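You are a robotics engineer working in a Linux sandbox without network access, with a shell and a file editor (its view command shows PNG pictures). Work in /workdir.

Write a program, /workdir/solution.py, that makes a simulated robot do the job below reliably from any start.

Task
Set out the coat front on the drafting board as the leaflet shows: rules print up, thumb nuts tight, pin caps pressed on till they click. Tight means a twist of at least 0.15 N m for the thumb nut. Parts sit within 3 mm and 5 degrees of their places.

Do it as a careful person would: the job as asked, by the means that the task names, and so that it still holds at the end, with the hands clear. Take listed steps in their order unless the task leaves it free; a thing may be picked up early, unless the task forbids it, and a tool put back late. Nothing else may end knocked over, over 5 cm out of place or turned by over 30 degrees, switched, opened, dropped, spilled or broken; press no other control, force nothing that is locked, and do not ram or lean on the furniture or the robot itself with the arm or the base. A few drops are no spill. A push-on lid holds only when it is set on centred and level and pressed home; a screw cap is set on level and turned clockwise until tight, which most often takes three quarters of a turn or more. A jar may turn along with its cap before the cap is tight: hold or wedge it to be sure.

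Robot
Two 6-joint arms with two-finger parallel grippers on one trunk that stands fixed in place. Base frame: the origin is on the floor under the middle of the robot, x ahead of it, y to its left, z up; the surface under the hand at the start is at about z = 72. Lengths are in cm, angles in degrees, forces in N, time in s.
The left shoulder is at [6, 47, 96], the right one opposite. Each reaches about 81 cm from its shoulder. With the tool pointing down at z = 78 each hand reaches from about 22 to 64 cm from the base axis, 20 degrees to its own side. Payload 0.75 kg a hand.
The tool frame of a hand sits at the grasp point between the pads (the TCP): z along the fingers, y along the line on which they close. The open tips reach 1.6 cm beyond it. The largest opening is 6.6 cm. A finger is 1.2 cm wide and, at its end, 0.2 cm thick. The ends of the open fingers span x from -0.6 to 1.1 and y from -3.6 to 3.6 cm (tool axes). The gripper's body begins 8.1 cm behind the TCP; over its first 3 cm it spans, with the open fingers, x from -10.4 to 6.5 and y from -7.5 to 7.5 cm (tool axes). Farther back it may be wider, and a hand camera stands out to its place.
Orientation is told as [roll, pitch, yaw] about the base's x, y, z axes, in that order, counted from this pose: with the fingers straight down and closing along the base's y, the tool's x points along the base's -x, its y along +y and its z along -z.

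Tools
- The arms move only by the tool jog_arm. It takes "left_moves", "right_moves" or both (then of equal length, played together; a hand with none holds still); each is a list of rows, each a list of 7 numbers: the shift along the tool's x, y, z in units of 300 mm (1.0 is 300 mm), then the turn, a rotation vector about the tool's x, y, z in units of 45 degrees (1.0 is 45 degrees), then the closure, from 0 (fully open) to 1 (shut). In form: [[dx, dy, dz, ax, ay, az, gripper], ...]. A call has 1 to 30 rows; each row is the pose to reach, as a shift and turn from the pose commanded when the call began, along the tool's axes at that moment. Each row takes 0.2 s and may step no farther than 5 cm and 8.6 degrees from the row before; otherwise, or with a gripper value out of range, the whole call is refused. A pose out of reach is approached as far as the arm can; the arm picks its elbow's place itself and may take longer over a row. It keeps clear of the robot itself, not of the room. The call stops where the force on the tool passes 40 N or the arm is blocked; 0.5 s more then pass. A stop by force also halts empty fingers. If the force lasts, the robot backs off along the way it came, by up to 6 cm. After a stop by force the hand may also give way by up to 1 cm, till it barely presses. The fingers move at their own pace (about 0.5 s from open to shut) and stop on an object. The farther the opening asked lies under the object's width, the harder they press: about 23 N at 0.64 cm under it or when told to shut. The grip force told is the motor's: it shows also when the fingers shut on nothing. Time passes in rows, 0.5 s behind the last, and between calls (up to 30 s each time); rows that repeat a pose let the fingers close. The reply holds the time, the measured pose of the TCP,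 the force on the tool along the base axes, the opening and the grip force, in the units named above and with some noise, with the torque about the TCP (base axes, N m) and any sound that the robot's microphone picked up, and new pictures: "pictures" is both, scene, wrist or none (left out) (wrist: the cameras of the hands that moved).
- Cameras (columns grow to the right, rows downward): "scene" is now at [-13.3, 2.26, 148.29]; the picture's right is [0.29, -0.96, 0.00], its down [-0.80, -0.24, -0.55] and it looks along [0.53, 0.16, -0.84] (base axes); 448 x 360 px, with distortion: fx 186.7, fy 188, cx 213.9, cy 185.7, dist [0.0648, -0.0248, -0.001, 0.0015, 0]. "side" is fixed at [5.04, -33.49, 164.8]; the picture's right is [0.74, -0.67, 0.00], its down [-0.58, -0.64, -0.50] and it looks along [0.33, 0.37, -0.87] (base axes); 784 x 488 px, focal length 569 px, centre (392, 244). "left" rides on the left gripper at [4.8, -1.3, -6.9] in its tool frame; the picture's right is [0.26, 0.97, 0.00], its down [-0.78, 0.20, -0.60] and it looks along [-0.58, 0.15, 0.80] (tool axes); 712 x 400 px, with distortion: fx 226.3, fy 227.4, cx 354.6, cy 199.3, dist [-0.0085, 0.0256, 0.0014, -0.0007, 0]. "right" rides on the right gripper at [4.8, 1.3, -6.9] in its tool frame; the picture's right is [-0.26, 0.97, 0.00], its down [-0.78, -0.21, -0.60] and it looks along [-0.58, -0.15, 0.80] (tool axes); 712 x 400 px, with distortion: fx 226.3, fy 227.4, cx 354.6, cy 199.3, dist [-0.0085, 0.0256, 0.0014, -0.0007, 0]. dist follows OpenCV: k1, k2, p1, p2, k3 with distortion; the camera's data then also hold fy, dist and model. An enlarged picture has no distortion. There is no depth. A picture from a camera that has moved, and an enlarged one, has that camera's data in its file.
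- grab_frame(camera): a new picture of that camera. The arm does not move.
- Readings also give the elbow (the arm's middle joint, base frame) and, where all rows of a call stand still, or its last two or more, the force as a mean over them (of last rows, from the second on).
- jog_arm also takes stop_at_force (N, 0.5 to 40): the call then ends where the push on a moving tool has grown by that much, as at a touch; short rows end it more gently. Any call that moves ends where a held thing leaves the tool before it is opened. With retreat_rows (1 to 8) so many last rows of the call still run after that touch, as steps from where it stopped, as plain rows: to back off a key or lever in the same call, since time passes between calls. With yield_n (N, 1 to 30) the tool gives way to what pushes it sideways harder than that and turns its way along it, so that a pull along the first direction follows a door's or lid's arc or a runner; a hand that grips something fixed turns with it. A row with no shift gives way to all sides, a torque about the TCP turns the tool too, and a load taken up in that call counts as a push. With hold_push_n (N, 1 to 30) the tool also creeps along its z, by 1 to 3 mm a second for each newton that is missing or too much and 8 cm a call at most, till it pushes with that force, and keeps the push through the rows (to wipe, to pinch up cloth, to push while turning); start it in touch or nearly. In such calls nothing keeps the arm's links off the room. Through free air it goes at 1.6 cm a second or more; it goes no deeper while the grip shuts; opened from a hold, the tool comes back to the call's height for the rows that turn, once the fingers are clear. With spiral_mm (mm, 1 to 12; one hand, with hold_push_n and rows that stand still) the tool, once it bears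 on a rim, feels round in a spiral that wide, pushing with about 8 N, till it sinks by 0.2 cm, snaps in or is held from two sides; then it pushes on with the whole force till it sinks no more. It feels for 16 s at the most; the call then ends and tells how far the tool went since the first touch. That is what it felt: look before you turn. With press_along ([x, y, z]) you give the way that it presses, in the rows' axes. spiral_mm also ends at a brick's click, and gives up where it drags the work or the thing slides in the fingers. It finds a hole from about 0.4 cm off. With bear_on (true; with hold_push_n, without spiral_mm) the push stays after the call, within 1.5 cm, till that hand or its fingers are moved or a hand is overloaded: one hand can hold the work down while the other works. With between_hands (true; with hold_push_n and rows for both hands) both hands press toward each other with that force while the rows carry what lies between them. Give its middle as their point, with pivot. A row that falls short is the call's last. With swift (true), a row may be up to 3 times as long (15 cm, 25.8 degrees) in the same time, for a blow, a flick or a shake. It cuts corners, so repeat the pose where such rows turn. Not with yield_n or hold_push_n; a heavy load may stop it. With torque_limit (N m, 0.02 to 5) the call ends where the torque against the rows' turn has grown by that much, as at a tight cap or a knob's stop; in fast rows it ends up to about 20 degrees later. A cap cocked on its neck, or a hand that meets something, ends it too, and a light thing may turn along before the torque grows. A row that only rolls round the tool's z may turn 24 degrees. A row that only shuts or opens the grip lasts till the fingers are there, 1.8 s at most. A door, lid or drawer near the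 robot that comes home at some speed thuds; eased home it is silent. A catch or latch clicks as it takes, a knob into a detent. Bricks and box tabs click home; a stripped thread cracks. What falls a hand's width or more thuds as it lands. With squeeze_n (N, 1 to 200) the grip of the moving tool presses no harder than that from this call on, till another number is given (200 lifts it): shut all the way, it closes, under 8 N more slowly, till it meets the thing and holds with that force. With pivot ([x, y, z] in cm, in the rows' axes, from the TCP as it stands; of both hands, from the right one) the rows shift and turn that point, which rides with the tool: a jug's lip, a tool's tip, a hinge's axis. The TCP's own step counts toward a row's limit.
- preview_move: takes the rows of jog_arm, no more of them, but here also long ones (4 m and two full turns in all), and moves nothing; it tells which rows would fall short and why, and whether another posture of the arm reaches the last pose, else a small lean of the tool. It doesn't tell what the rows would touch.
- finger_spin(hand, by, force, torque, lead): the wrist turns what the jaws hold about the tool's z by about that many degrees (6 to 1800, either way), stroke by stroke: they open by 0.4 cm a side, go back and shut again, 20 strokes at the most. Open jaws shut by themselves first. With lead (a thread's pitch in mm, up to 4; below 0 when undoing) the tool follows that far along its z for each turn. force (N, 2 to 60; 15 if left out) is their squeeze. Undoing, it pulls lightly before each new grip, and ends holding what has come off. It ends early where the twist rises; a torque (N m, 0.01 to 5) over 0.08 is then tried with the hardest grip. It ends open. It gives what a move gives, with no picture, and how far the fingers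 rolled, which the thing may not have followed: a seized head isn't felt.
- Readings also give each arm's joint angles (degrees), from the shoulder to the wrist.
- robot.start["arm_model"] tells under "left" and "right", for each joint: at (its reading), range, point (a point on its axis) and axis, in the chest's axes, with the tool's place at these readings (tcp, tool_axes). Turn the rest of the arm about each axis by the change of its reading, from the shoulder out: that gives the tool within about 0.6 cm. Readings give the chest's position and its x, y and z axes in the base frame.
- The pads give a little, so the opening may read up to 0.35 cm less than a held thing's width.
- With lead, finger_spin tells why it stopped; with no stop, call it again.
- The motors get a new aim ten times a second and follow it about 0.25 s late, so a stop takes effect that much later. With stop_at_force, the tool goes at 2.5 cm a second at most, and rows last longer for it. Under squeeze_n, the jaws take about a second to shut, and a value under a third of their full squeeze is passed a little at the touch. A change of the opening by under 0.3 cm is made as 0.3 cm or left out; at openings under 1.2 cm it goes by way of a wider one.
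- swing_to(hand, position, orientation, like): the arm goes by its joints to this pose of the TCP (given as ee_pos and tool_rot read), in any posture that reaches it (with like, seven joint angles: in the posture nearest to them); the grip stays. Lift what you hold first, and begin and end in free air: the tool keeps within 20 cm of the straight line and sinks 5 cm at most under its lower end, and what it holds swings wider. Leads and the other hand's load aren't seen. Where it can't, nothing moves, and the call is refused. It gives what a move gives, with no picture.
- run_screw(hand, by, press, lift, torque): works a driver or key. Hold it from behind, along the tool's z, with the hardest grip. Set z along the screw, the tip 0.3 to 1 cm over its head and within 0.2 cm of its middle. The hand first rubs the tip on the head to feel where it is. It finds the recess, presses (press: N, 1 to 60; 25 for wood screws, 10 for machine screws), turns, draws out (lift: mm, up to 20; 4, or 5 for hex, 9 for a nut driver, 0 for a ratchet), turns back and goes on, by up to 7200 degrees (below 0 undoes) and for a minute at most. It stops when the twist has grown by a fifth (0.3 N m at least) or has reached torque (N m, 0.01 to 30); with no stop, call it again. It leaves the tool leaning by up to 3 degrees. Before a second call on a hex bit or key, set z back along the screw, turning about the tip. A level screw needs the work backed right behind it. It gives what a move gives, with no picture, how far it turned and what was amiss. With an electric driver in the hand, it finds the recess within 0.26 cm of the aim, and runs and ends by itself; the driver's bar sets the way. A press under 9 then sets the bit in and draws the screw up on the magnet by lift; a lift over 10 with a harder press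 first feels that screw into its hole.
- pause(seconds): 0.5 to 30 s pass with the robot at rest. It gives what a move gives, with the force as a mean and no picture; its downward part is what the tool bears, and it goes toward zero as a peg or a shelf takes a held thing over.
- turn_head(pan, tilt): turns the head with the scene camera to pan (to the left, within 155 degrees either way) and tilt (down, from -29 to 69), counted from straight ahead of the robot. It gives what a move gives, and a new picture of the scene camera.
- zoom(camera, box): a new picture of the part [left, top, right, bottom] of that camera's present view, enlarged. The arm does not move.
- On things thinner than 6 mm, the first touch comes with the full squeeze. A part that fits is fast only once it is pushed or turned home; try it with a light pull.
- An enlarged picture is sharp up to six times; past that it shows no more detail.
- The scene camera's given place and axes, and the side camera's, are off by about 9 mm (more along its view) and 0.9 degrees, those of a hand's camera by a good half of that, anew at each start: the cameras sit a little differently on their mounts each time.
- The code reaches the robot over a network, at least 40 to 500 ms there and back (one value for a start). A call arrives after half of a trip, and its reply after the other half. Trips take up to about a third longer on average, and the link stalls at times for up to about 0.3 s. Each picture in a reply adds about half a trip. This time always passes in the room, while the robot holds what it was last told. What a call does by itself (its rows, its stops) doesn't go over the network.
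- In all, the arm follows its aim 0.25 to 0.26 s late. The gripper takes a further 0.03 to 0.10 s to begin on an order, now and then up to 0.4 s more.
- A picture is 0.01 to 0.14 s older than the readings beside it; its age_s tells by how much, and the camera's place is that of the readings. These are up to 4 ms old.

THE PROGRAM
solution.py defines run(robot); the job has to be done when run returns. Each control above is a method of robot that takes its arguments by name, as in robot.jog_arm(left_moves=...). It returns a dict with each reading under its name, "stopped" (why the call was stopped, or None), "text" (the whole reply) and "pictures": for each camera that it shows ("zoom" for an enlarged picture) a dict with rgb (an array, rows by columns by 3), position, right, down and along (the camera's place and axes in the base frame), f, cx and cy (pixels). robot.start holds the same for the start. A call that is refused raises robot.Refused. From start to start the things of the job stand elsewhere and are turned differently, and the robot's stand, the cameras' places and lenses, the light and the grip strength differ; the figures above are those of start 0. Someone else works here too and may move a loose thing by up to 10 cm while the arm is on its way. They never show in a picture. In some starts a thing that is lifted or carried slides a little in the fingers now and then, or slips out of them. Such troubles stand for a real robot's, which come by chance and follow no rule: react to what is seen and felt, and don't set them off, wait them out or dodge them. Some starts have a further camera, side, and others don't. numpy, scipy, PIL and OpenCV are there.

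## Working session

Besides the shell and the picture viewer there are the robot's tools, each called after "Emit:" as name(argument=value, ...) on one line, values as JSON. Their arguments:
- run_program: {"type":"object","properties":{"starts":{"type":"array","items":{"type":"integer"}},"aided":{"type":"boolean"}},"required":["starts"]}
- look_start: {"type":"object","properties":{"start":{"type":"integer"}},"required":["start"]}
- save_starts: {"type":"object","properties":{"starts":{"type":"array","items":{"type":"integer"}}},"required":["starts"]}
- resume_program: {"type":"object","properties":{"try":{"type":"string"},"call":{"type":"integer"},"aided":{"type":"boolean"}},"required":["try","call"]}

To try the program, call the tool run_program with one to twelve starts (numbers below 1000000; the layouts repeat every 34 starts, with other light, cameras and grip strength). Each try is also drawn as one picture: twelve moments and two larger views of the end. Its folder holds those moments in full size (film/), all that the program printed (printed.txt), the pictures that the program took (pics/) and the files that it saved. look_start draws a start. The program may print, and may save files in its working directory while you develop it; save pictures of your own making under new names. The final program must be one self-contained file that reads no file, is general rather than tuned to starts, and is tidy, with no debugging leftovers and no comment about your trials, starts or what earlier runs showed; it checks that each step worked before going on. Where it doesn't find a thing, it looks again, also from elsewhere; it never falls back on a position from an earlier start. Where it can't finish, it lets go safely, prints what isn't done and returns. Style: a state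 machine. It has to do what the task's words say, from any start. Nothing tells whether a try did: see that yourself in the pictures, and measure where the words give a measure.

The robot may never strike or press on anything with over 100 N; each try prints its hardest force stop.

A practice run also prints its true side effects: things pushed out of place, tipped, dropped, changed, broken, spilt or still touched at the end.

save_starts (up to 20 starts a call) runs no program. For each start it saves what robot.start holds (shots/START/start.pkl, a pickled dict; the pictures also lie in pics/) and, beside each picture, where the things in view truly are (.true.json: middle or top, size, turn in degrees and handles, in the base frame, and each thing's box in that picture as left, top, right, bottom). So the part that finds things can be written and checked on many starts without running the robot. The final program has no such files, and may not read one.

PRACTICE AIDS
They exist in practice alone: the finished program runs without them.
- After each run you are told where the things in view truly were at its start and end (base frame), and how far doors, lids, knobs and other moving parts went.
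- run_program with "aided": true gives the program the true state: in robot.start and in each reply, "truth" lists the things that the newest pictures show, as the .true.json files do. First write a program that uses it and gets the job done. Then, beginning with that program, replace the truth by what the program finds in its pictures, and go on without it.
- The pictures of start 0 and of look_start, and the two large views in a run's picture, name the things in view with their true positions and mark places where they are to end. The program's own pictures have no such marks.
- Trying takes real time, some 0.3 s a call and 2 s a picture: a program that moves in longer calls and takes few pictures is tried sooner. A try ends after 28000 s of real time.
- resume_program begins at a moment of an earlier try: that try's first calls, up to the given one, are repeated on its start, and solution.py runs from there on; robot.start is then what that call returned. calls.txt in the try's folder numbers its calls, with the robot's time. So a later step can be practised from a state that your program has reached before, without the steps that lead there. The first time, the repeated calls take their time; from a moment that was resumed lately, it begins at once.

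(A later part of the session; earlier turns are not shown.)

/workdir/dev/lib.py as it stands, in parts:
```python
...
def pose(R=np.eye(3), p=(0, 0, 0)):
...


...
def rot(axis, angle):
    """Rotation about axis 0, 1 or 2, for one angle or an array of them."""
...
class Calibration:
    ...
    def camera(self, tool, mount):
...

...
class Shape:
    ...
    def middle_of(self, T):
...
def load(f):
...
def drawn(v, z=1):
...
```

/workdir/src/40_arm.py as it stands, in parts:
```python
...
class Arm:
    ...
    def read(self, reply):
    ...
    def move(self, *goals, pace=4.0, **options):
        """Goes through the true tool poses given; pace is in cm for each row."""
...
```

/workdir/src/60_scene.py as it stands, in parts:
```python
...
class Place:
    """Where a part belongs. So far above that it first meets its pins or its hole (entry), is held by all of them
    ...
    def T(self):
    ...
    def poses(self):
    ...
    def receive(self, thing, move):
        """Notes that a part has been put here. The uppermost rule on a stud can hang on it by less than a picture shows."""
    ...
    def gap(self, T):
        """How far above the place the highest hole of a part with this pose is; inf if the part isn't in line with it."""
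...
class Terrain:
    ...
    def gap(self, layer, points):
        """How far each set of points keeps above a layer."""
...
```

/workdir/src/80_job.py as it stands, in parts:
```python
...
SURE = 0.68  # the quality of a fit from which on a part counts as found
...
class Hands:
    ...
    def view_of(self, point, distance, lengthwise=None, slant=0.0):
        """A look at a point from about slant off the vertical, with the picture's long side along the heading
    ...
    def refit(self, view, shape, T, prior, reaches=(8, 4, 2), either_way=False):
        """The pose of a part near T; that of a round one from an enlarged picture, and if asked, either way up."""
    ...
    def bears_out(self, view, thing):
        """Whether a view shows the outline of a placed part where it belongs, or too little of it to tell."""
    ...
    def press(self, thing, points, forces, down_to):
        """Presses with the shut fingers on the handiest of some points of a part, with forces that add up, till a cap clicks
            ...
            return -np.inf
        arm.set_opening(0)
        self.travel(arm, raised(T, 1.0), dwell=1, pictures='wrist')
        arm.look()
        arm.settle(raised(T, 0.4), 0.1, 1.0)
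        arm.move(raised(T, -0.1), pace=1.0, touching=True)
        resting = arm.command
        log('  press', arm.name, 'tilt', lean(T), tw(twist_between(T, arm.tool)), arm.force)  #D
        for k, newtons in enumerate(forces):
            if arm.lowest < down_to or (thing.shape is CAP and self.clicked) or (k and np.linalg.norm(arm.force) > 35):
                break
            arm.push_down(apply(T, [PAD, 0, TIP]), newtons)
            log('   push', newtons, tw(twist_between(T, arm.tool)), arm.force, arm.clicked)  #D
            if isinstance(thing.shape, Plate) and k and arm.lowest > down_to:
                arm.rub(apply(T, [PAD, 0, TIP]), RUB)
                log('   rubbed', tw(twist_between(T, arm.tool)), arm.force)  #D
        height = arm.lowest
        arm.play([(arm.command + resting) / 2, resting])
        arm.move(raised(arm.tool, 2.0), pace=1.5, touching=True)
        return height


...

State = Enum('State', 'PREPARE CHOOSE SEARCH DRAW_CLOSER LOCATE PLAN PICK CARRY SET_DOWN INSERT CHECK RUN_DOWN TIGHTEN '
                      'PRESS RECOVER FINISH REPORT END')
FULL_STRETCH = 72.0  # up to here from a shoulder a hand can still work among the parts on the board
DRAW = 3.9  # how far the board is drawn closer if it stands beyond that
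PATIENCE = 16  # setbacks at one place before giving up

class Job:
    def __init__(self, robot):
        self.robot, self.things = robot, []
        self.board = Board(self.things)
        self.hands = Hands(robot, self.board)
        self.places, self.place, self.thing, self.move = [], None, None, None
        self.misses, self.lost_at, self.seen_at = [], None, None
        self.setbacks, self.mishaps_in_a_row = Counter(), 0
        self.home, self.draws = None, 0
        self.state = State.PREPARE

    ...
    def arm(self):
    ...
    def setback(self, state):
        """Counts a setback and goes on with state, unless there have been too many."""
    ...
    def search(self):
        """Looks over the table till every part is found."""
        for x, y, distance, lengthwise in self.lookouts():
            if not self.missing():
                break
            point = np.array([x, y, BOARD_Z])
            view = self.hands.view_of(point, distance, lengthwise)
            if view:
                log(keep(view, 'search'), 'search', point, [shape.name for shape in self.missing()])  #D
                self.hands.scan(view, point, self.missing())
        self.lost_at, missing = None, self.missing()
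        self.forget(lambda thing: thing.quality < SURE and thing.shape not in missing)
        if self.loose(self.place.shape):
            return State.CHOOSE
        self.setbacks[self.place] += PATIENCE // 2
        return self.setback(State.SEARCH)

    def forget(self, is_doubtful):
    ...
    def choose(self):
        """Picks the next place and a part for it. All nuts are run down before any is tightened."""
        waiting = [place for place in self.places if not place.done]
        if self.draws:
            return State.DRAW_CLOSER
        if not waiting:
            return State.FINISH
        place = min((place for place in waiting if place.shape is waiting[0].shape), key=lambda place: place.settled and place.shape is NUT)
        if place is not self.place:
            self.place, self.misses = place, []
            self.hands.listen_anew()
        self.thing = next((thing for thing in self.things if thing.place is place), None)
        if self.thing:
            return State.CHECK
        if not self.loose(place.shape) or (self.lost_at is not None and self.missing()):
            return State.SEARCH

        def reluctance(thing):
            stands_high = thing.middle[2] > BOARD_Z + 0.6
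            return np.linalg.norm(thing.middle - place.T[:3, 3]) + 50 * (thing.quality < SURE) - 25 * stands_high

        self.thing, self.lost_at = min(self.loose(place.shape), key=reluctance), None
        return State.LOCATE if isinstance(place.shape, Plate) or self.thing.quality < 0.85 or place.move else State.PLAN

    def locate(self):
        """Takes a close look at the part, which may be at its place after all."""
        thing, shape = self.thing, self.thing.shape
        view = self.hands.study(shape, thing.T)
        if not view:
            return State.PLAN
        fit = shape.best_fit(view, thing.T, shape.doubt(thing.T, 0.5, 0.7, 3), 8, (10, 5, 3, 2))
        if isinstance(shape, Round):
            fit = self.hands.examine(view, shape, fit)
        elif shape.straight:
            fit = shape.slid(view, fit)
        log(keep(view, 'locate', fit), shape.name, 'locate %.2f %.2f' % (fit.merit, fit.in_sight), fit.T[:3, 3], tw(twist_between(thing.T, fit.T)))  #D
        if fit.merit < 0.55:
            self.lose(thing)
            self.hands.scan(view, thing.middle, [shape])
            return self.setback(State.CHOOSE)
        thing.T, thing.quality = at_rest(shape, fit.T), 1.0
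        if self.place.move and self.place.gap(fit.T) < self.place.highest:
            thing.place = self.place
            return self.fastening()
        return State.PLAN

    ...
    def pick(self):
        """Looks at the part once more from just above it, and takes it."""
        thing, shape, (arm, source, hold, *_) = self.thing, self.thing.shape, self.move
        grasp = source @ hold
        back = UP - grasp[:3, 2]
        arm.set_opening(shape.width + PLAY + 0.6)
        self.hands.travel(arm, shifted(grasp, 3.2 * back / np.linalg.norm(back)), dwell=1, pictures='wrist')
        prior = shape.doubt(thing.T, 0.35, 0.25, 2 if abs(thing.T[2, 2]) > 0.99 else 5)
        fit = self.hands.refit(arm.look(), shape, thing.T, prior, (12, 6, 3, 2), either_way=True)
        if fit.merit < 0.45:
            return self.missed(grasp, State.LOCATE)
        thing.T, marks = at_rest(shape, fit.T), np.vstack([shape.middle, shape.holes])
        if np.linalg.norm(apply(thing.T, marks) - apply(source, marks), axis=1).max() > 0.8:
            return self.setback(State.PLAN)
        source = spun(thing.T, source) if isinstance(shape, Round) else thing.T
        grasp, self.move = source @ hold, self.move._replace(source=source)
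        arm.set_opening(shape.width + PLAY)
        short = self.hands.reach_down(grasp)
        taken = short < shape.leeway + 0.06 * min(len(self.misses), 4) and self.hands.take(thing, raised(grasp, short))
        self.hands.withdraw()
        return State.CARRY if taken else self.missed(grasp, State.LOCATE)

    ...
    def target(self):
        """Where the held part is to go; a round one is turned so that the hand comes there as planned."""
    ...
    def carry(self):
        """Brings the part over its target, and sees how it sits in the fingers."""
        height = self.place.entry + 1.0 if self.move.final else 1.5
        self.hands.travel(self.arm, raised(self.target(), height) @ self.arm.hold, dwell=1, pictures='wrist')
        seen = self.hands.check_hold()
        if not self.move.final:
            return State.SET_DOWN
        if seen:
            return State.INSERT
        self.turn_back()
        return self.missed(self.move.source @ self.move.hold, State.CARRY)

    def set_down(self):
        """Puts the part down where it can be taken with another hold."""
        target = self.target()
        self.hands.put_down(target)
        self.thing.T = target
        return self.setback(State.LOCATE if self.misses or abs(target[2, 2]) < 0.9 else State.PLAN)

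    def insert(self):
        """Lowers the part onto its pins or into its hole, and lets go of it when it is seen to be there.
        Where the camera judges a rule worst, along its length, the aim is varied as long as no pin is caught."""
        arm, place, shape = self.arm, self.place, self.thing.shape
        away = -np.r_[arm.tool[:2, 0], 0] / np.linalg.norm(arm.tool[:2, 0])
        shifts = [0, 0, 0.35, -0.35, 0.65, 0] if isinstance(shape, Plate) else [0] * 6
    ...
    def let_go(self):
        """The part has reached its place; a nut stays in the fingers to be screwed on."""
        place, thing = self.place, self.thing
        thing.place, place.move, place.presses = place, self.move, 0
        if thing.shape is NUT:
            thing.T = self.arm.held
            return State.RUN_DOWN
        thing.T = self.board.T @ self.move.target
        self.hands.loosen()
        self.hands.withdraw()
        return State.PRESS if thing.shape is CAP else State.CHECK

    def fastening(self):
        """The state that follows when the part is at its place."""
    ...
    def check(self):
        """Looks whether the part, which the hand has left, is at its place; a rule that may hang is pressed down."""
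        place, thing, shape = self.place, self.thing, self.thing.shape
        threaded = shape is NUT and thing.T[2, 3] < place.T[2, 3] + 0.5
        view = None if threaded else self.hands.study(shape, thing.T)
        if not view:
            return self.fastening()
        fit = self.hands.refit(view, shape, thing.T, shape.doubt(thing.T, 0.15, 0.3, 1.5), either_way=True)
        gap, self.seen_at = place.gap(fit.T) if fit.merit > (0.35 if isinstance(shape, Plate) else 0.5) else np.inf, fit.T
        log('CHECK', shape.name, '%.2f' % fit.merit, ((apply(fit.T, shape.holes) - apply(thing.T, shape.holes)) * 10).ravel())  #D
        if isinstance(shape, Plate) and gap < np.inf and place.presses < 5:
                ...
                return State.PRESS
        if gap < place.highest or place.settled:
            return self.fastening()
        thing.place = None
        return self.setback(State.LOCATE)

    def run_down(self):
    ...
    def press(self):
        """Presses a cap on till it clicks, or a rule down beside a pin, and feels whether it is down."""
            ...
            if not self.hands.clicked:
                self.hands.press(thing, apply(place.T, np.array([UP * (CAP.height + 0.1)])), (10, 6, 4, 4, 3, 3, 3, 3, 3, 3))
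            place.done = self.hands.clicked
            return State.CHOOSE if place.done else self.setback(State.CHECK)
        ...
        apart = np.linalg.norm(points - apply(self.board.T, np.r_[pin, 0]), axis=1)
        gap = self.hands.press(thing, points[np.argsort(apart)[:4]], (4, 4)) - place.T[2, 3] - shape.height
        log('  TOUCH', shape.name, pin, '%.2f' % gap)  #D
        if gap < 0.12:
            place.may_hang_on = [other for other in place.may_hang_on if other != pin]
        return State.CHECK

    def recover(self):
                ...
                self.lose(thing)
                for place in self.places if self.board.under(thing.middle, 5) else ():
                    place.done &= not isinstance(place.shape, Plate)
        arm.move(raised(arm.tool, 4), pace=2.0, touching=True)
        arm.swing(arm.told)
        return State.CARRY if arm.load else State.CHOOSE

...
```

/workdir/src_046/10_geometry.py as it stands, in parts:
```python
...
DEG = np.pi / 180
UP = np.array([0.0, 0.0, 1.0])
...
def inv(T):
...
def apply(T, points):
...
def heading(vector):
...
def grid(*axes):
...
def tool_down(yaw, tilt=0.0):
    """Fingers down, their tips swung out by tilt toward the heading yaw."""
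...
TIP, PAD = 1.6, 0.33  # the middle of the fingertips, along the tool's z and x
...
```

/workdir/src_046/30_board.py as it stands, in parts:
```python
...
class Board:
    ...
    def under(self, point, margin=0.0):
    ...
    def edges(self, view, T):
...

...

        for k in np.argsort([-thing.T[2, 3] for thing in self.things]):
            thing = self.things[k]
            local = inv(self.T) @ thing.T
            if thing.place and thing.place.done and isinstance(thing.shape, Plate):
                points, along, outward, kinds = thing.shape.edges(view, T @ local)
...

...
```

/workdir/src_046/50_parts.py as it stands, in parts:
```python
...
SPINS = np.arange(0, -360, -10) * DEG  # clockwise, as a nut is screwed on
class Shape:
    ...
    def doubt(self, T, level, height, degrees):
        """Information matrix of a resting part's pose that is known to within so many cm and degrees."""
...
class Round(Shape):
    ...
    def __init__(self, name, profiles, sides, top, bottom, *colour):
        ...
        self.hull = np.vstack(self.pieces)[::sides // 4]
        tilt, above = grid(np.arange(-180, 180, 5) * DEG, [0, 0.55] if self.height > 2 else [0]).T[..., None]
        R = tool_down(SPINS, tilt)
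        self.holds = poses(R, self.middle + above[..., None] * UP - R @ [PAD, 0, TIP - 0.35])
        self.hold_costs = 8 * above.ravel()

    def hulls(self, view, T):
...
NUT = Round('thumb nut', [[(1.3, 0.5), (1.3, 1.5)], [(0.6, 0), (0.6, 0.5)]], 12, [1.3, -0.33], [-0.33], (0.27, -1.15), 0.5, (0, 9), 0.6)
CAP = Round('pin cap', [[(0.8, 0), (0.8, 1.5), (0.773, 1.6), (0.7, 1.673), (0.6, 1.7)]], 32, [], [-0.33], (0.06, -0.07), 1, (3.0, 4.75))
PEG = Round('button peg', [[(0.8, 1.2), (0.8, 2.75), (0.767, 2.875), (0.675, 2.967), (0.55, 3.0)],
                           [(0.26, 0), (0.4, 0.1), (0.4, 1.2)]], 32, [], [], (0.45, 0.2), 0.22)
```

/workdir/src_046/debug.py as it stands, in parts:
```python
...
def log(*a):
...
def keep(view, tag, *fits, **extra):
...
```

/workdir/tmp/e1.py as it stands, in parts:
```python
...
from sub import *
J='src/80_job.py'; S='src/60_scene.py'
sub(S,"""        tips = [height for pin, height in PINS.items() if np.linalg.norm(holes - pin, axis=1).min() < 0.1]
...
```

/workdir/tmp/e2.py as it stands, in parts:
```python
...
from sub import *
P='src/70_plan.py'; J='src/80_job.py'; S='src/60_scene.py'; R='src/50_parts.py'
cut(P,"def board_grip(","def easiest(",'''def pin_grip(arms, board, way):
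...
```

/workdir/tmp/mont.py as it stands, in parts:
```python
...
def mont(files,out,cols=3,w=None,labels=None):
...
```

```bash
cd /workdir && python3 - <<'EOF'
def sub(path, old, new, count=1):
    s=open(path).read()
    assert s.count(old)>=1, (path, old[:60])
    assert count!=1 or s.count(old)==1, (path,'many',old[:60])
    open(path,'w').write(s.replace(old,new))
S='src/60_scene.py'; J='src/80_job.py'; P='src/70_plan.py'; R='src/50_parts.py'
sub(J,'''        for k, newtons in enumerate(forces):
            if arm.lowest < down_to or (thing.shape is CAP and self.clicked) or (k and np.linalg.norm(arm.force) > 35):''',
'''        for step, newtons in enumerate(forces):
            if arm.lowest < down_to or (thing.shape is CAP and self.clicked) or (step and np.linalg.norm(arm.force) > 35):''')
sub(J,"Plate) and k and arm.lowest","Plate) and step and arm.lowest")
sub(J,'''                self.hands.press(thing, apply(place.T, np.array([UP * (CAP.height + 0.1)])), (10, 6, 4, 4, 3, 3, 3, 3, 3, 3))
''','''                self.hands.press(thing, apply(place.T, [UP * (CAP.height + 0.1)]), (10, 6, 4, 4, 3, 3, 3, 3, 3, 3), top - 0.8)
''')
sub(J,'''        place, thing, shape = self.place, self.thing, self.thing.shape
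        if shape is CAP:
''','''        place, thing, shape = self.place, self.thing, self.thing.shape
        top = place.T[2, 3] + shape.height
        if shape is CAP:
''')
sub(J,'''        gap = self.hands.press(thing, points[np.argsort(apart)[:4]], (4, 4)) - place.T[2, 3] - shape.height
''','''        gap = self.hands.press(thing, points[np.argsort(apart)[:4]], (4, 4, 2), top + SEATED) - top
''')
sub(J,"        if gap < 0.12:\n","        if gap < SEATED:\n")
sub(J,"PATIENCE = 16 ","SEATED = 0.12  # a rule that is felt to lie no higher than this is down on its pins\nPATIENCE = 16 ")
sub(J,"""State = Enum('State', 'PREPARE CHOOSE SEARCH DRAW_CLOSER LOCATE PLAN PICK CARRY SET_DOWN INSERT CHECK RUN_DOWN TIGHTEN '
                      'PRESS RECOVER FINISH REPORT END')""",
"""State = Enum('State', 'PREPARE CHOOSE SEARCH DRAW_CLOSER LOCATE PLAN PICK CARRY SET_DOWN INSERT CHECK RUN_DOWN TIGHTEN '
                      'PRESS INSPECT UNCOVER RECOVER FINISH REPORT END')""")
sub(J,'''        self.places, self.place, self.thing, self.move = [], None, None, None
        self.misses, self.lost_at, self.seen_at = [], None, None
''','''        self.places, self.detours, self.place, self.thing, self.move = [], [], None, None, None
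        self.misses, self.lost_at, self.seen_at, self.origins, self.inspected = [], None, None, {}, set()
''')
sub(J,'''        self.forget(lambda thing: thing.quality < SURE and thing.shape not in missing)
''','''        self.forget(lambda thing: thing.quality < SURE and thing.shape not in missing)
        self.origins = {thing.shape: thing.T for thing in self.things} | self.origins
''')
sub(J,'''        waiting = [place for place in self.places if not place.done]
        if self.draws:
            return State.DRAW_CLOSER
        if not waiting:
            return State.FINISH
''','''        waiting = [place for place in self.detours + self.places if not place.done and not place.given_up]
        finished = {NUT, CAP, PEG} - {place.shape for place in waiting} - self.inspected
        if self.draws:
            return State.DRAW_CLOSER
        if finished:
            self.inspected |= finished
            return State.INSPECT
        if not waiting:
            return State.FINISH
''')
sub(J,'''        if self.thing:
            return State.CHECK
        if not self.loose''','''        if self.thing:
            return State.CHECK
        if place.blocker():
            return State.UNCOVER
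        if not self.loose''')
sub(J,'''            thing.place = self.place
            return self.fastening()
''','''            thing.place, thing.T = self.place, thing.T if shape is NUT else self.board.T @ self.place.move.target
            return self.fastening()
''') if False else None
sub(J,'''        height = self.place.entry + 1.0 if self.move.final else 1.5
''','''        self.move = self.move._replace(final=self.move.final and self.place in self.places)
        height = self.place.entry + 1.0 if self.move.final else 1.5
''')
sub(J,'''        self.thing.T = target
        return self.setback(State.LOCATE if self.misses or abs(target[2, 2]) < 0.9 else State.PLAN)
''','''        self.thing.T = target
        if self.place in self.detours and self.place.gap(target) < 0.5:
            self.place.done = True
            return State.CHOOSE
        if self.misses and isinstance(self.thing.shape, Plate):
            return self.setback(State.INSPECT)
        return self.setback(State.LOCATE if self.misses or abs(target[2, 2]) < 0.9 else State.PLAN)
''')
sub(J,'''        place, thing = self.place, self.thing
        thing.place, place.move, place.presses = place, self.move, 0
''','''        thing = self.thing
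        self.place.receive(thing, self.move)
''')
sub(J,'''        return State.PRESS if thing.shape is CAP else State.CHECK

''','''        return {CAP: State.PRESS, PEG: State.CHECK}.get(thing.shape, State.INSPECT)

''')
sub(J,'''        if not view:
            return self.fastening()
        fit = self.hands.refit(view, shape, thing.T, shape.doubt(thing.T, 0.15, 0.3, 1.5), either_way=True)
''','''        if not view:
            return self.fastening()
        if isinstance(shape, Plate) and (place.settled or place.blocker()):
            return self.fastening() if self.hands.bears_out(view, thing) else self.displaced()
        fit = self.hands.refit(view, shape, thing.T, shape.doubt(thing.T, 0.15, 0.3, 1.5), either_way=True)
''')
sub(J,'''        if gap < place.highest or place.settled:
            return self.fastening()
        thing.place = None
        return self.setback(State.LOCATE)
''','''        return self.fastening() if gap < place.highest or (place.settled and shape is NUT) else self.displaced()

    def displaced(self):
        """The part isn't at its place, and counts as loose again."""
        self.thing.place = None
        return self.setback(State.CHOOSE if self.place.blocker() else State.LOCATE)

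    def inspect(self):
        """Looks over the whole board. Rules and pegs that don't show where they were put are to be checked again."""
        view = self.hands.view_of(self.board.T[:3, 3], 21, heading(self.board.T[:2, 0]))
        if view: log(keep(view, 'inspect'), 'inspect')  #D
        for thing in self.things:
            if thing.place and thing.place.done and thing.shape is PEG:
                thing.place.done = thing is self.thing
            elif thing.place and thing.place.done and isinstance(thing.shape, Plate) and view:
                thing.place.done = self.hands.bears_out(view, thing)
        return State.CHOOSE

    def uncover(self):
        """Sends a rule that lies over the place back to where it was found. What is screwed or clicked on has to stay."""
        blocker = self.place.blocker()
        if isinstance(blocker.shape, Plate):
            origin = inv(self.board.T) @ self.origins[blocker.shape]
            self.detours.append(Place(self.board, blocker.shape, *origin[:3, 3], heading(origin[:2, 0])))
            blocker.place.done, blocker.place = False, None
        else:
            self.place.given_up = True
        return self.setback(State.CHOOSE)
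''')
sub(R,'''        tilt, above = grid(np.arange(-180, 180, 5) * DEG, [0, 0.55] if self.height > 2 else [0]).T[..., None]
        R = tool_down(SPINS, tilt)
        self.holds = poses(R, self.middle + above[..., None] * UP - R @ [PAD, 0, TIP - 0.35])
        self.hold_costs = 8 * above.ravel()
''','''        firm = grid(np.arange(-180, 180, 5) * DEG, [0, 0.55] if self.height > 2 else [0], [0.35])
        shallow = grid(np.arange(-180, 180, 15) * DEG, [0], [-0.2])  # for a part that lies against something
        tilt, above, depth = np.vstack([firm, shallow]).T[..., None]
        R = tool_down(SPINS, tilt)
        self.holds = poses(R, self.middle + above[..., None] * UP - R @ [PAD, 0, TIP] + depth[..., None] * R[..., 2])
        self.hold_costs = (8 * above + 12 * (depth < 0)).ravel()
''')
EOF
python3 build.py && cat tmp/pl3.py | head -30 && ./lg 042_start51 "peg|SETBACK" 60 | cut -c1-160 | tail -42
```

```text
2316 lines
import sys; sys.path[:0]=['tmp']
from picfit import *
job=job_at(sys.argv[1],int(sys.argv[2])); th=job.thing; sh=th.shape; board=job.board
print(sh.name,th.middle,'board',board.T[:2,3],heading(board.T[:2,0])/DEG,'place',job.place.T[:2,3])
ter=Terrain(board,without=th)
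spots,_=resting_spots(board,ter,sh)
print(len(spots),'spots; board y',np.unique(np.round((inv(board.T)@spots)[:,1,3])))
for arm in job.hands.arms:
    print(arm.name,tw(arm.calibration.x[12:]),arm.calibration.x[:6]/DEG)
    c=hold_efforts(arm,ter,sh,np.array([th.T]+job.place.poses)); print('  src/place',c.min((1,2)))
    c=hold_efforts(arm,ter,sh,spots).min((1,2)); print('  spots ok',np.isfinite(c).sum(),c.min())
    for nm,S in (('src',th.T),):
        T=(S@sh.holds).reshape(-1,4,4); q,span=arm.calibration.postures(T); k=span.argmin(); print('  min span',span.min(),q[k]/DEG)
186 button peg examine 0.85 -> 0.45 [44.3  20.08 73.84] lean 4
187 button peg locate 0.45 1.00 [44.19 19.96 72.32] [ 24.08  -2.8  -25.11 -12.24 -90.66  -1.28]
188 button peg examine 0.60 -> 0.50 [43.97 20.02 74.83] lean 0
  scan button peg 0.50 1.00 [43.83 20.15 75.34]
!! SETBACK in LOCATE button peg -> CHOOSE
== checkpoint call 1295 t 2468.2 CHOOSE 17 button peg
== checkpoint call 1295 t 2468.2 SEARCH 17 button peg
189 search [43.88 20.13 74.  ] ['button peg']
190 search [43.88 20.13 74.  ] ['button peg']
191 button peg examine 0.92 -> 0.87 [43.92 20.21 74.71] lean 90
  scan button peg 0.87 1.00 [43.93 20.17 74.69]
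== checkpoint call 1298 t 2478.6 CHOOSE 17 button peg
192 button peg examine 0.76 -> 0.40 [44.16 19.99 74.15] lean 6
193 button peg locate 0.40 1.00 [44.1  19.86 72.31] [ 22.61  -3.97 -23.8   -7.15 -88.41   5.2 ]
194 button peg examine 0.50 -> 0.40 [43.47 20.18 76.31] lean 6
  scan button peg 0.40 1.00 [43.47 20.29 76.28]
!! SETBACK in LOCATE button peg -> CHOOSE
== checkpoint call 1301 t 2482.8 CHOOSE 17 button peg
== checkpoint call 1301 t 2482.8 SEARCH 17 button peg
195 search [43.93 20.17 74.  ] ['button peg']
196 button peg examine 0.67 -> 0.42 [43.79 20.77 76.61] lean 2
  scan button peg 0.42 1.00 [43.82 20.91 76.92]
197 button peg examine 0.41 -> 0.18 [49.91  9.38 76.  ] lean 82
  scan button peg 0.18 1.00 [50.12  9.17 75.96]
198 button peg examine 0.48 -> 0.18 [49.75  8.35 76.11] lean 89
  scan button peg 0.18 1.00 [49.73  8.38 76.08]
199 search [43.93 20.17 74.  ] ['button peg']
200 button peg examine 0.69 -> 0.82 [43.7  20.12 75.22] lean 91
  scan button peg 0.82 1.00 [43.92 20.17 74.69]
== checkpoint call 1307 t 2493.2 CHOOSE 17 button peg
201 button peg examine 0.76 -> 0.93 [43.99 20.05 74.49] lean 91
202 button peg locate 0.93 0.94 [41.82 20.24 74.79] [ 0.06 -0.15  0.82 16.41 -0.67 -0.79]
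== checkpoint call 1309 t 2496.4 PLAN 17 button peg
!! SETBACK in PLAN button peg -> LOCATE
203 button peg examine 0.90 -> 0.96 [43.93 20.12 74.74] lean 91
204 button peg locate 0.96 1.00 [41.83 20.22 74.78] [  0.05  -0.22  -0.14 -12.26   0.56   0.27]
== checkpoint call 1311 t 2501.0 PLAN 17 button peg
!! SETBACK in PLAN button peg -> LOCATE
205 button peg examine 0.80 -> 0.95 [44.01 20.02 74.42] lean 91
206 button peg locate 0.95 0.94 [41.84 20.24 74.79] [ 0.11  0.17  0.13 23.5  -1.16 -0.41]
== checkpoint call 1313 t 2505.8 PLAN 17 button peg
!! SETBACK in PLAN button peg -> LOCATE
```

```bash
cd /workdir && python3 - <<'EOF'
def sub(path, old, new, count=1):
    s=open(path).read()
    assert s.count(old)>=1, (path, old[:60])
    assert count!=1 or s.count(old)==1, (path,'many',old[:60])
    open(path,'w').write(s.replace(old,new))
J='src/80_job.py'
sub(J,'''        self.origins = {thing.shape: thing.T for thing in self.things} | self.origins
''','')
sub(J,'''        grasp, self.move = source @ hold, self.move._replace(source=source)
''','''        grasp, self.move = source @ hold, self.move._replace(source=source)
        self.origins.setdefault(shape, source)
''')
sub(J,"if isinstance(shape, Plate) and (place.settled or place.blocker()):","if isinstance(shape, Plate) and place.settled:")
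sub(J,'''                for place in self.places if self.board.under(thing.middle, 5) else ():
                    place.done &= not isinstance(place.shape, Plate)
''','')
sub(J,"return State.CARRY if arm.load else State.CHOOSE","return State.CARRY if arm.load else State.INSPECT")
EOF
python3 build.py; ./lg 042_start68 "peg|SETBACK" 200 | cut -c1-140 | sed -n '/INSERT button peg/,$p' | head -50;  python3 tmp/v2.py 4 480 runs/042_start51/v/018[678]_* runs/042_start51/v/019[1246]_* runs/042_start51/v/020[01]_*
```

```text
2314 lines
  INSERT button peg 0 False shift 0 off 0.04 height 0.01 of 0.75 [0.01]
297 button peg refit 0.44 0.94 [-0.63 -0.08  0.33  0.5   1.29 -0.63]
298 button peg refit 0.37 0.97 [ 0.06 -0.06 -0.15 -0.7  -0.51  1.76]
  INSERT button peg 1 False shift 0 off 0.10 height 1.01 of 0.75 [1.01]
299 button peg refit 0.37 0.97 [ 0.37  0.39 -0.24  0.04 -0.33 -0.42]
300 button peg refit 0.13 0.97 [ 2.05 -0.72  5.04  0.54 -0.83  2.29]
  INSERT button peg 2 False shift 0 off 0.10 height 0.17 of 0.75 [0.17]
301 button peg refit 0.74 1.00 [-0.37  0.39 -0.44 -0.08 -1.1   0.24]
CHECK button peg 0.74 [-0.37  0.39 -0.44]
== checkpoint call 1629 t 2756.3 CHOOSE 18 button peg
302 button peg examine 0.91 -> 0.94 [ 28.23 -17.07  73.57] lean 1
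303 button peg locate 0.94 1.00 [ 28.21 -17.25  72.  ] [-0.48  1.91  1.99  0.83  0.    5.24]
== checkpoint call 1634 t 2767.3 PLAN 18 button peg
304 button peg refit 0.94 1.00 [ 0.09  0.23  0.24  0.56 -1.03  3.55]
305 button peg refit 0.93 0.78 [-0.2  -0.08 -0.76  0.4   0.56 -1.28]
!! SETBACK in SET_DOWN button peg -> PLAN
== checkpoint call 1655 t 2793.6 PLAN 18 button peg
306 button peg refit 0.97 1.00 [ 1.54  0.15 -0.76 -0.36 -0.38 -1.33]
307 button peg refit 0.66 1.00 [ 0.04  0.32  0.02 -0.37 -0.04 -0.36]
== checkpoint call 1668 t 2814.7 INSERT 18 button peg
308 button peg refit 0.71 0.97 [ 0.12 -0.06 -0.09  0.16 -0.06 -1.87]
309 button peg refit 0.51 0.97 [-0.38  0.22 -1.01  0.69  2.94 -4.05]
  INSERT button peg 0 True shift 0 off 0.01 height 0.09 of 0.75 [0.09]
310 button peg refit 0.75 1.00 [-0.33 -0.19 -0.86  0.34 -0.45  3.13]
CHECK button peg 0.75 [-0.33 -0.19 -0.86]
== checkpoint call 1691 t 2834.9 CHOOSE 19 button peg
```

View /workdir/tmp/m1.png

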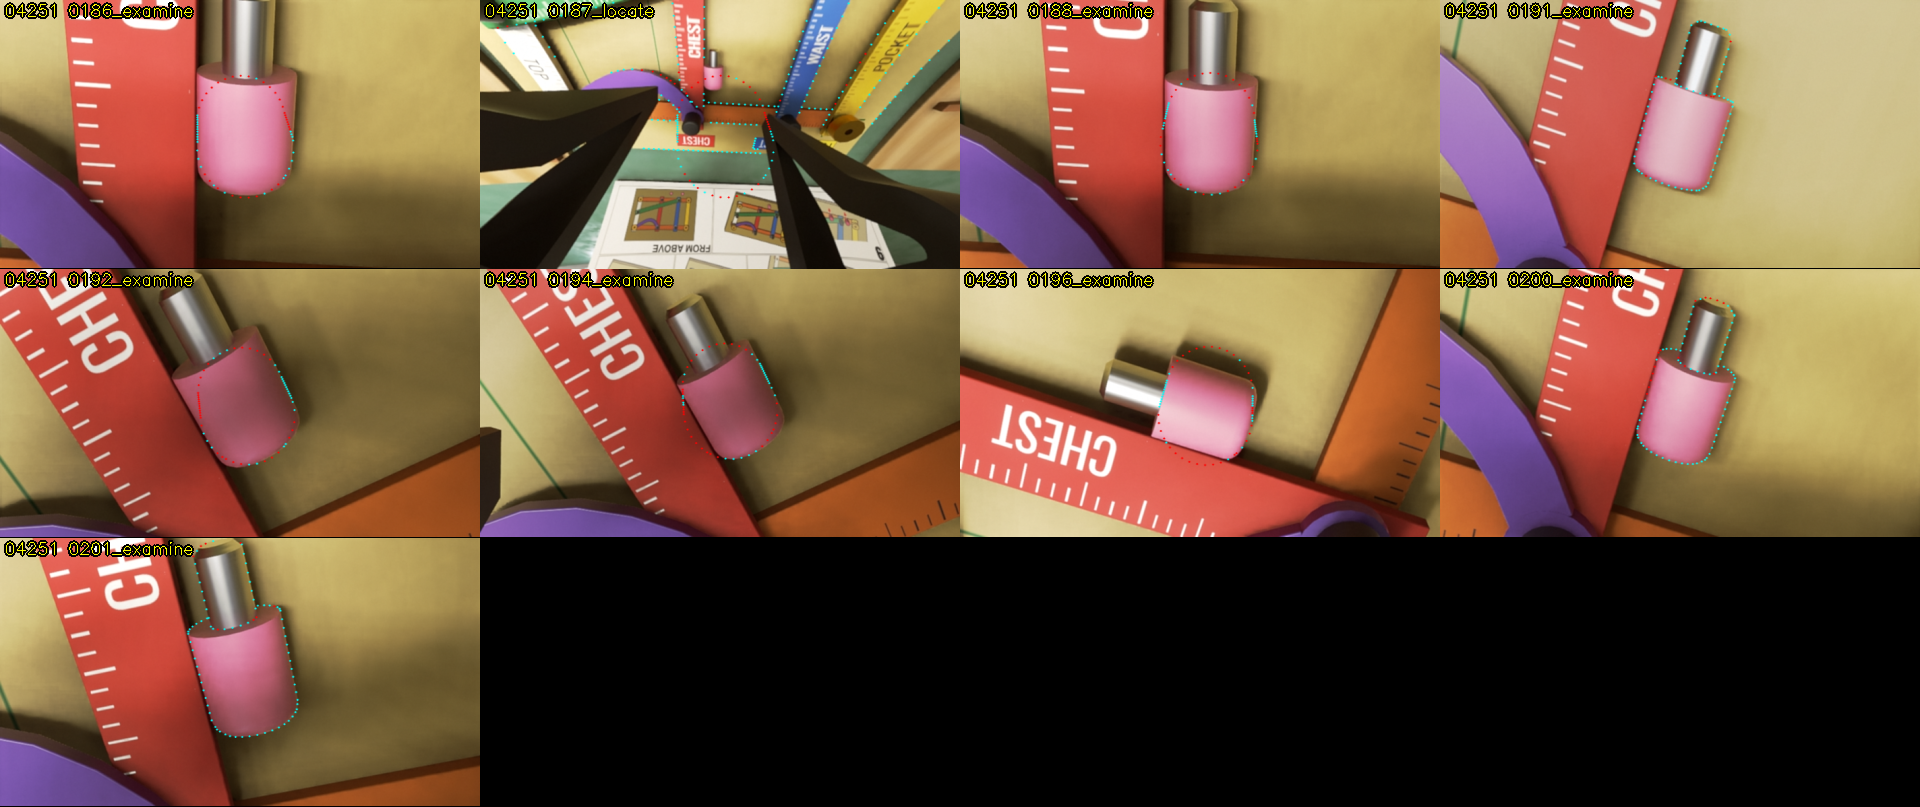

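```bash
cd /workdir && cat > tmp/ex1.py <<'EOF'
import sys,glob,os,re,time
os.environ['OFFLINE']='1'
sys.path[:0]=['dev','tmp']
from lib import *
from mont import mont
SH={s.name:s for s in (NUT,CAP,PEG)}
def att(shape,view,middle,reaches,spread,leans=(90,)):
    turns=[np.eye(3),rot(0,np.pi)]+[rot(2,yaw*DEG)@rot(1,lean*DEG) for lean in leans for yaw in range(0,360,30 if lean==90 else 60)]
    for k,R in enumerate(turns):
        T=pose(R,middle-R@shape.middle)
        yield shape.fit(view,T,shape.doubt(T,spread,spread,2 if k<2 else 12),reaches)
ims=[];labs=[]
for run,lo,hi in [a.split(':') for a in sys.argv[1:]]:
  for l in open(f'runs/{run}/out.txt'):
    m=re.match(r'(\d+) (.*) examine (\S+) -> (\S+) \[(.*)\] lean (\d+)',l)
    if not m or not int(lo)<=int(m[1])<=int(hi): continue
    v=load(glob.glob(f'runs/{run}/v/{int(m[1]):04d}_*')[0]); shape=SH[m[2]]; mid=np.array(m[5].split(),float)
    eye=v.camera[:3,3]; g=eye+(mid-eye)*(74.9-eye[2])/(mid[2]-eye[2]) if mid[1]>-5 or 1 else mid
    out=[]
    for md,reaches,leans in ((g,(18,9,4,2),(90,)),(g,(32,16,8,4,2),(90,)),(g,(32,16,8,4,2),(90,30))):
        t=time.time(); b=max(att(shape,v,md,reaches,0.4,leans),key=shape.support)
        out.append('%.2f l%3.0f z%.1f %.1fs'%(b.merit,np.arccos(np.clip(b.T[2,2],-1,1))/DEG,shape.middle_of(b.T)[2],time.time()-t))
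    print(run,m[1],m[2][:3],m[4],'l'+m[6],mid,'|',' | '.join(out))
    v.marks=[b.marks] if hasattr(b,'marks') else []; ims.append(drawn(v)); labs.append(m[1])
mont(ims,'tmp/m1.png',5,384,labs)
EOF
grep -n "examine" runs/042_start68/out.txt | awk -F: '{print $2}' | awk '$1>240{printf "%s ", $1}'; echo; python3 tmp/ex1.py 042_start51:186:201 042_start68:270:296
```

```text
241 243 246 248 249 250 251 252 254 256 258 259 261 262 263 265 266 267 268 269 271 272 274 275 276 277 278 280 281 283 284 285 286 288 290 291 302 
042_start51 186 but 0.45 l4 [44.3  20.08 73.84] | 0.89 l 91 z74.7 0.2s | 0.70 l 99 z74.7 0.3s | 0.70 l 99 z74.7 0.4s
042_start51 188 but 0.50 l0 [43.97 20.02 74.83] | 0.53 l  0 z75.2 0.2s | 0.50 l  1 z75.1 0.3s | 0.54 l 39 z74.9 0.4s
042_start51 191 but 0.87 l90 [43.92 20.21 74.71] | 0.84 l 90 z74.7 0.2s | 0.89 l 90 z74.7 0.3s | 0.89 l 90 z74.7 0.4s
042_start51 192 but 0.40 l6 [44.16 19.99 74.15] | 0.59 l 94 z74.6 0.2s | 0.79 l 90 z74.8 0.3s | 0.79 l 90 z74.8 0.3s
042_start51 194 but 0.40 l6 [43.47 20.18 76.31] | 0.33 l 94 z74.6 0.2s | 0.29 l  4 z74.8 0.2s | 0.45 l 33 z75.1 0.3s
042_start51 196 but 0.42 l2 [43.79 20.77 76.61] | 0.91 l 90 z74.7 0.2s | 0.91 l 90 z74.7 0.3s | 0.91 l 90 z74.7 0.4s
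042_start51 197 but 0.18 l82 [49.91  9.38 76.  ] | 0.28 l 86 z74.7 0.2s | 0.32 l106 z74.6 0.3s | 0.42 l 33 z74.7 0.4s
042_start51 198 but 0.18 l89 [49.75  8.35 76.11] | 0.34 l 82 z74.8 0.2s | 0.34 l 83 z74.7 0.3s | 0.44 l 34 z74.9 0.4s
042_start51 200 but 0.82 l91 [43.7  20.12 75.22] | 0.83 l 91 z74.7 0.2s | 0.75 l 91 z74.7 0.3s | 0.75 l 91 z74.7 0.4s
042_start51 201 but 0.93 l91 [43.99 20.05 74.49] | 0.94 l 91 z74.8 0.2s | 0.66 l 98 z74.8 0.3s | 0.66 l 98 z74.8 0.4s
042_start68 271 but 0.71 l3 [52.62  1.57 75.12] | 0.58 l  1 z75.6 0.2s | 0.67 l  5 z75.2 0.3s | 0.83 l  9 z75.3 0.4s
042_start68 272 but 0.47 l80 [52.59  1.3  75.42] | 0.45 l 82 z75.2 0.2s | 0.47 l 85 z75.1 0.3s | 0.67 l 20 z75.3 0.4s
042_start68 274 but 0.26 l80 [68.66  8.82 76.33] | 0.29 l100 z74.9 0.2s | 0.44 l108 z74.7 0.3s | 0.44 l108 z74.7 0.4s
042_start68 275 but 0.16 l96 [68.9  10.32 76.19] | 0.23 l 84 z74.7 0.2s | 0.19 l 80 z74.6 0.3s | 0.25 l 30 z75.1 0.4s
042_start68 276 but 0.23 l89 [70.27 11.97 76.29] | 0.24 l 92 z74.8 0.2s | 0.25 l 77 z74.6 0.3s | 0.25 l 77 z74.6 0.4s
042_start68 277 but 0.19 l94 [69.43 11.4  76.28] | 0.27 l 82 z75.0 0.2s | 0.28 l 82 z74.9 0.3s | 0.28 l 82 z74.9 0.4s
042_start68 278 but 0.16 l86 [71.61 13.22 76.11] | 0.13 l 97 z74.9 0.2s | 0.16 l 96 z74.9 0.3s | 0.15 l 40 z75.1 0.4s
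042_start68 280 but 0.69 l2 [52.73  1.48 75.77] | 0.61 l  1 z75.6 0.2s | 0.63 l  2 z75.6 0.3s | 0.70 l 12 z75.6 0.4s
042_start68 281 but 0.49 l85 [52.27  1.24 75.76] | 0.50 l 86 z75.2 0.2s | 0.50 l 86 z75.2 0.2s | 0.62 l 17 z75.3 0.4s
042_start68 283 but 0.30 l95 [68.67  8.72 76.4 ] | 0.21 l 83 z74.8 0.2s | 0.30 l 94 z74.7 0.3s | 0.30 l 94 z74.7 0.4s
042_start68 284 but 0.20 l94 [69.13 10.32 76.19] | 0.21 l 89 z74.7 0.2s | 0.16 l100 z74.9 0.3s | 0.25 l 21 z74.9 0.4s
042_start68 285 but 0.17 l95 [70.79 11.78 76.43] | 0.32 l 88 z74.8 0.2s | 0.24 l 96 z74.9 0.3s | 0.24 l 96 z74.9 0.4s
042_start68 286 but 0.20 l80 [69.99 11.59 76.23] | 0.20 l 86 z74.8 0.2s | 0.22 l 77 z74.8 0.3s | 0.22 l 77 z74.8 0.4s
042_start68 288 but 0.49 l1 [52.79  1.08 76.07] | 0.60 l  2 z75.1 0.2s | 0.63 l  3 z75.2 0.3s | 0.91 l 21 z75.2 0.4s
042_start68 290 but 0.69 l6 [52.66  1.42 75.98] | 0.54 l  1 z75.3 0.2s | 0.55 l  2 z75.4 0.3s | 0.97 l 19 z75.4 0.4s
042_start68 291 but 0.59 l2 [52.53  1.58 75.56] | 0.69 l  2 z75.4 0.2s | 0.66 l  2 z75.5 0.3s | 0.66 l  2 z75.5 0.4s
```

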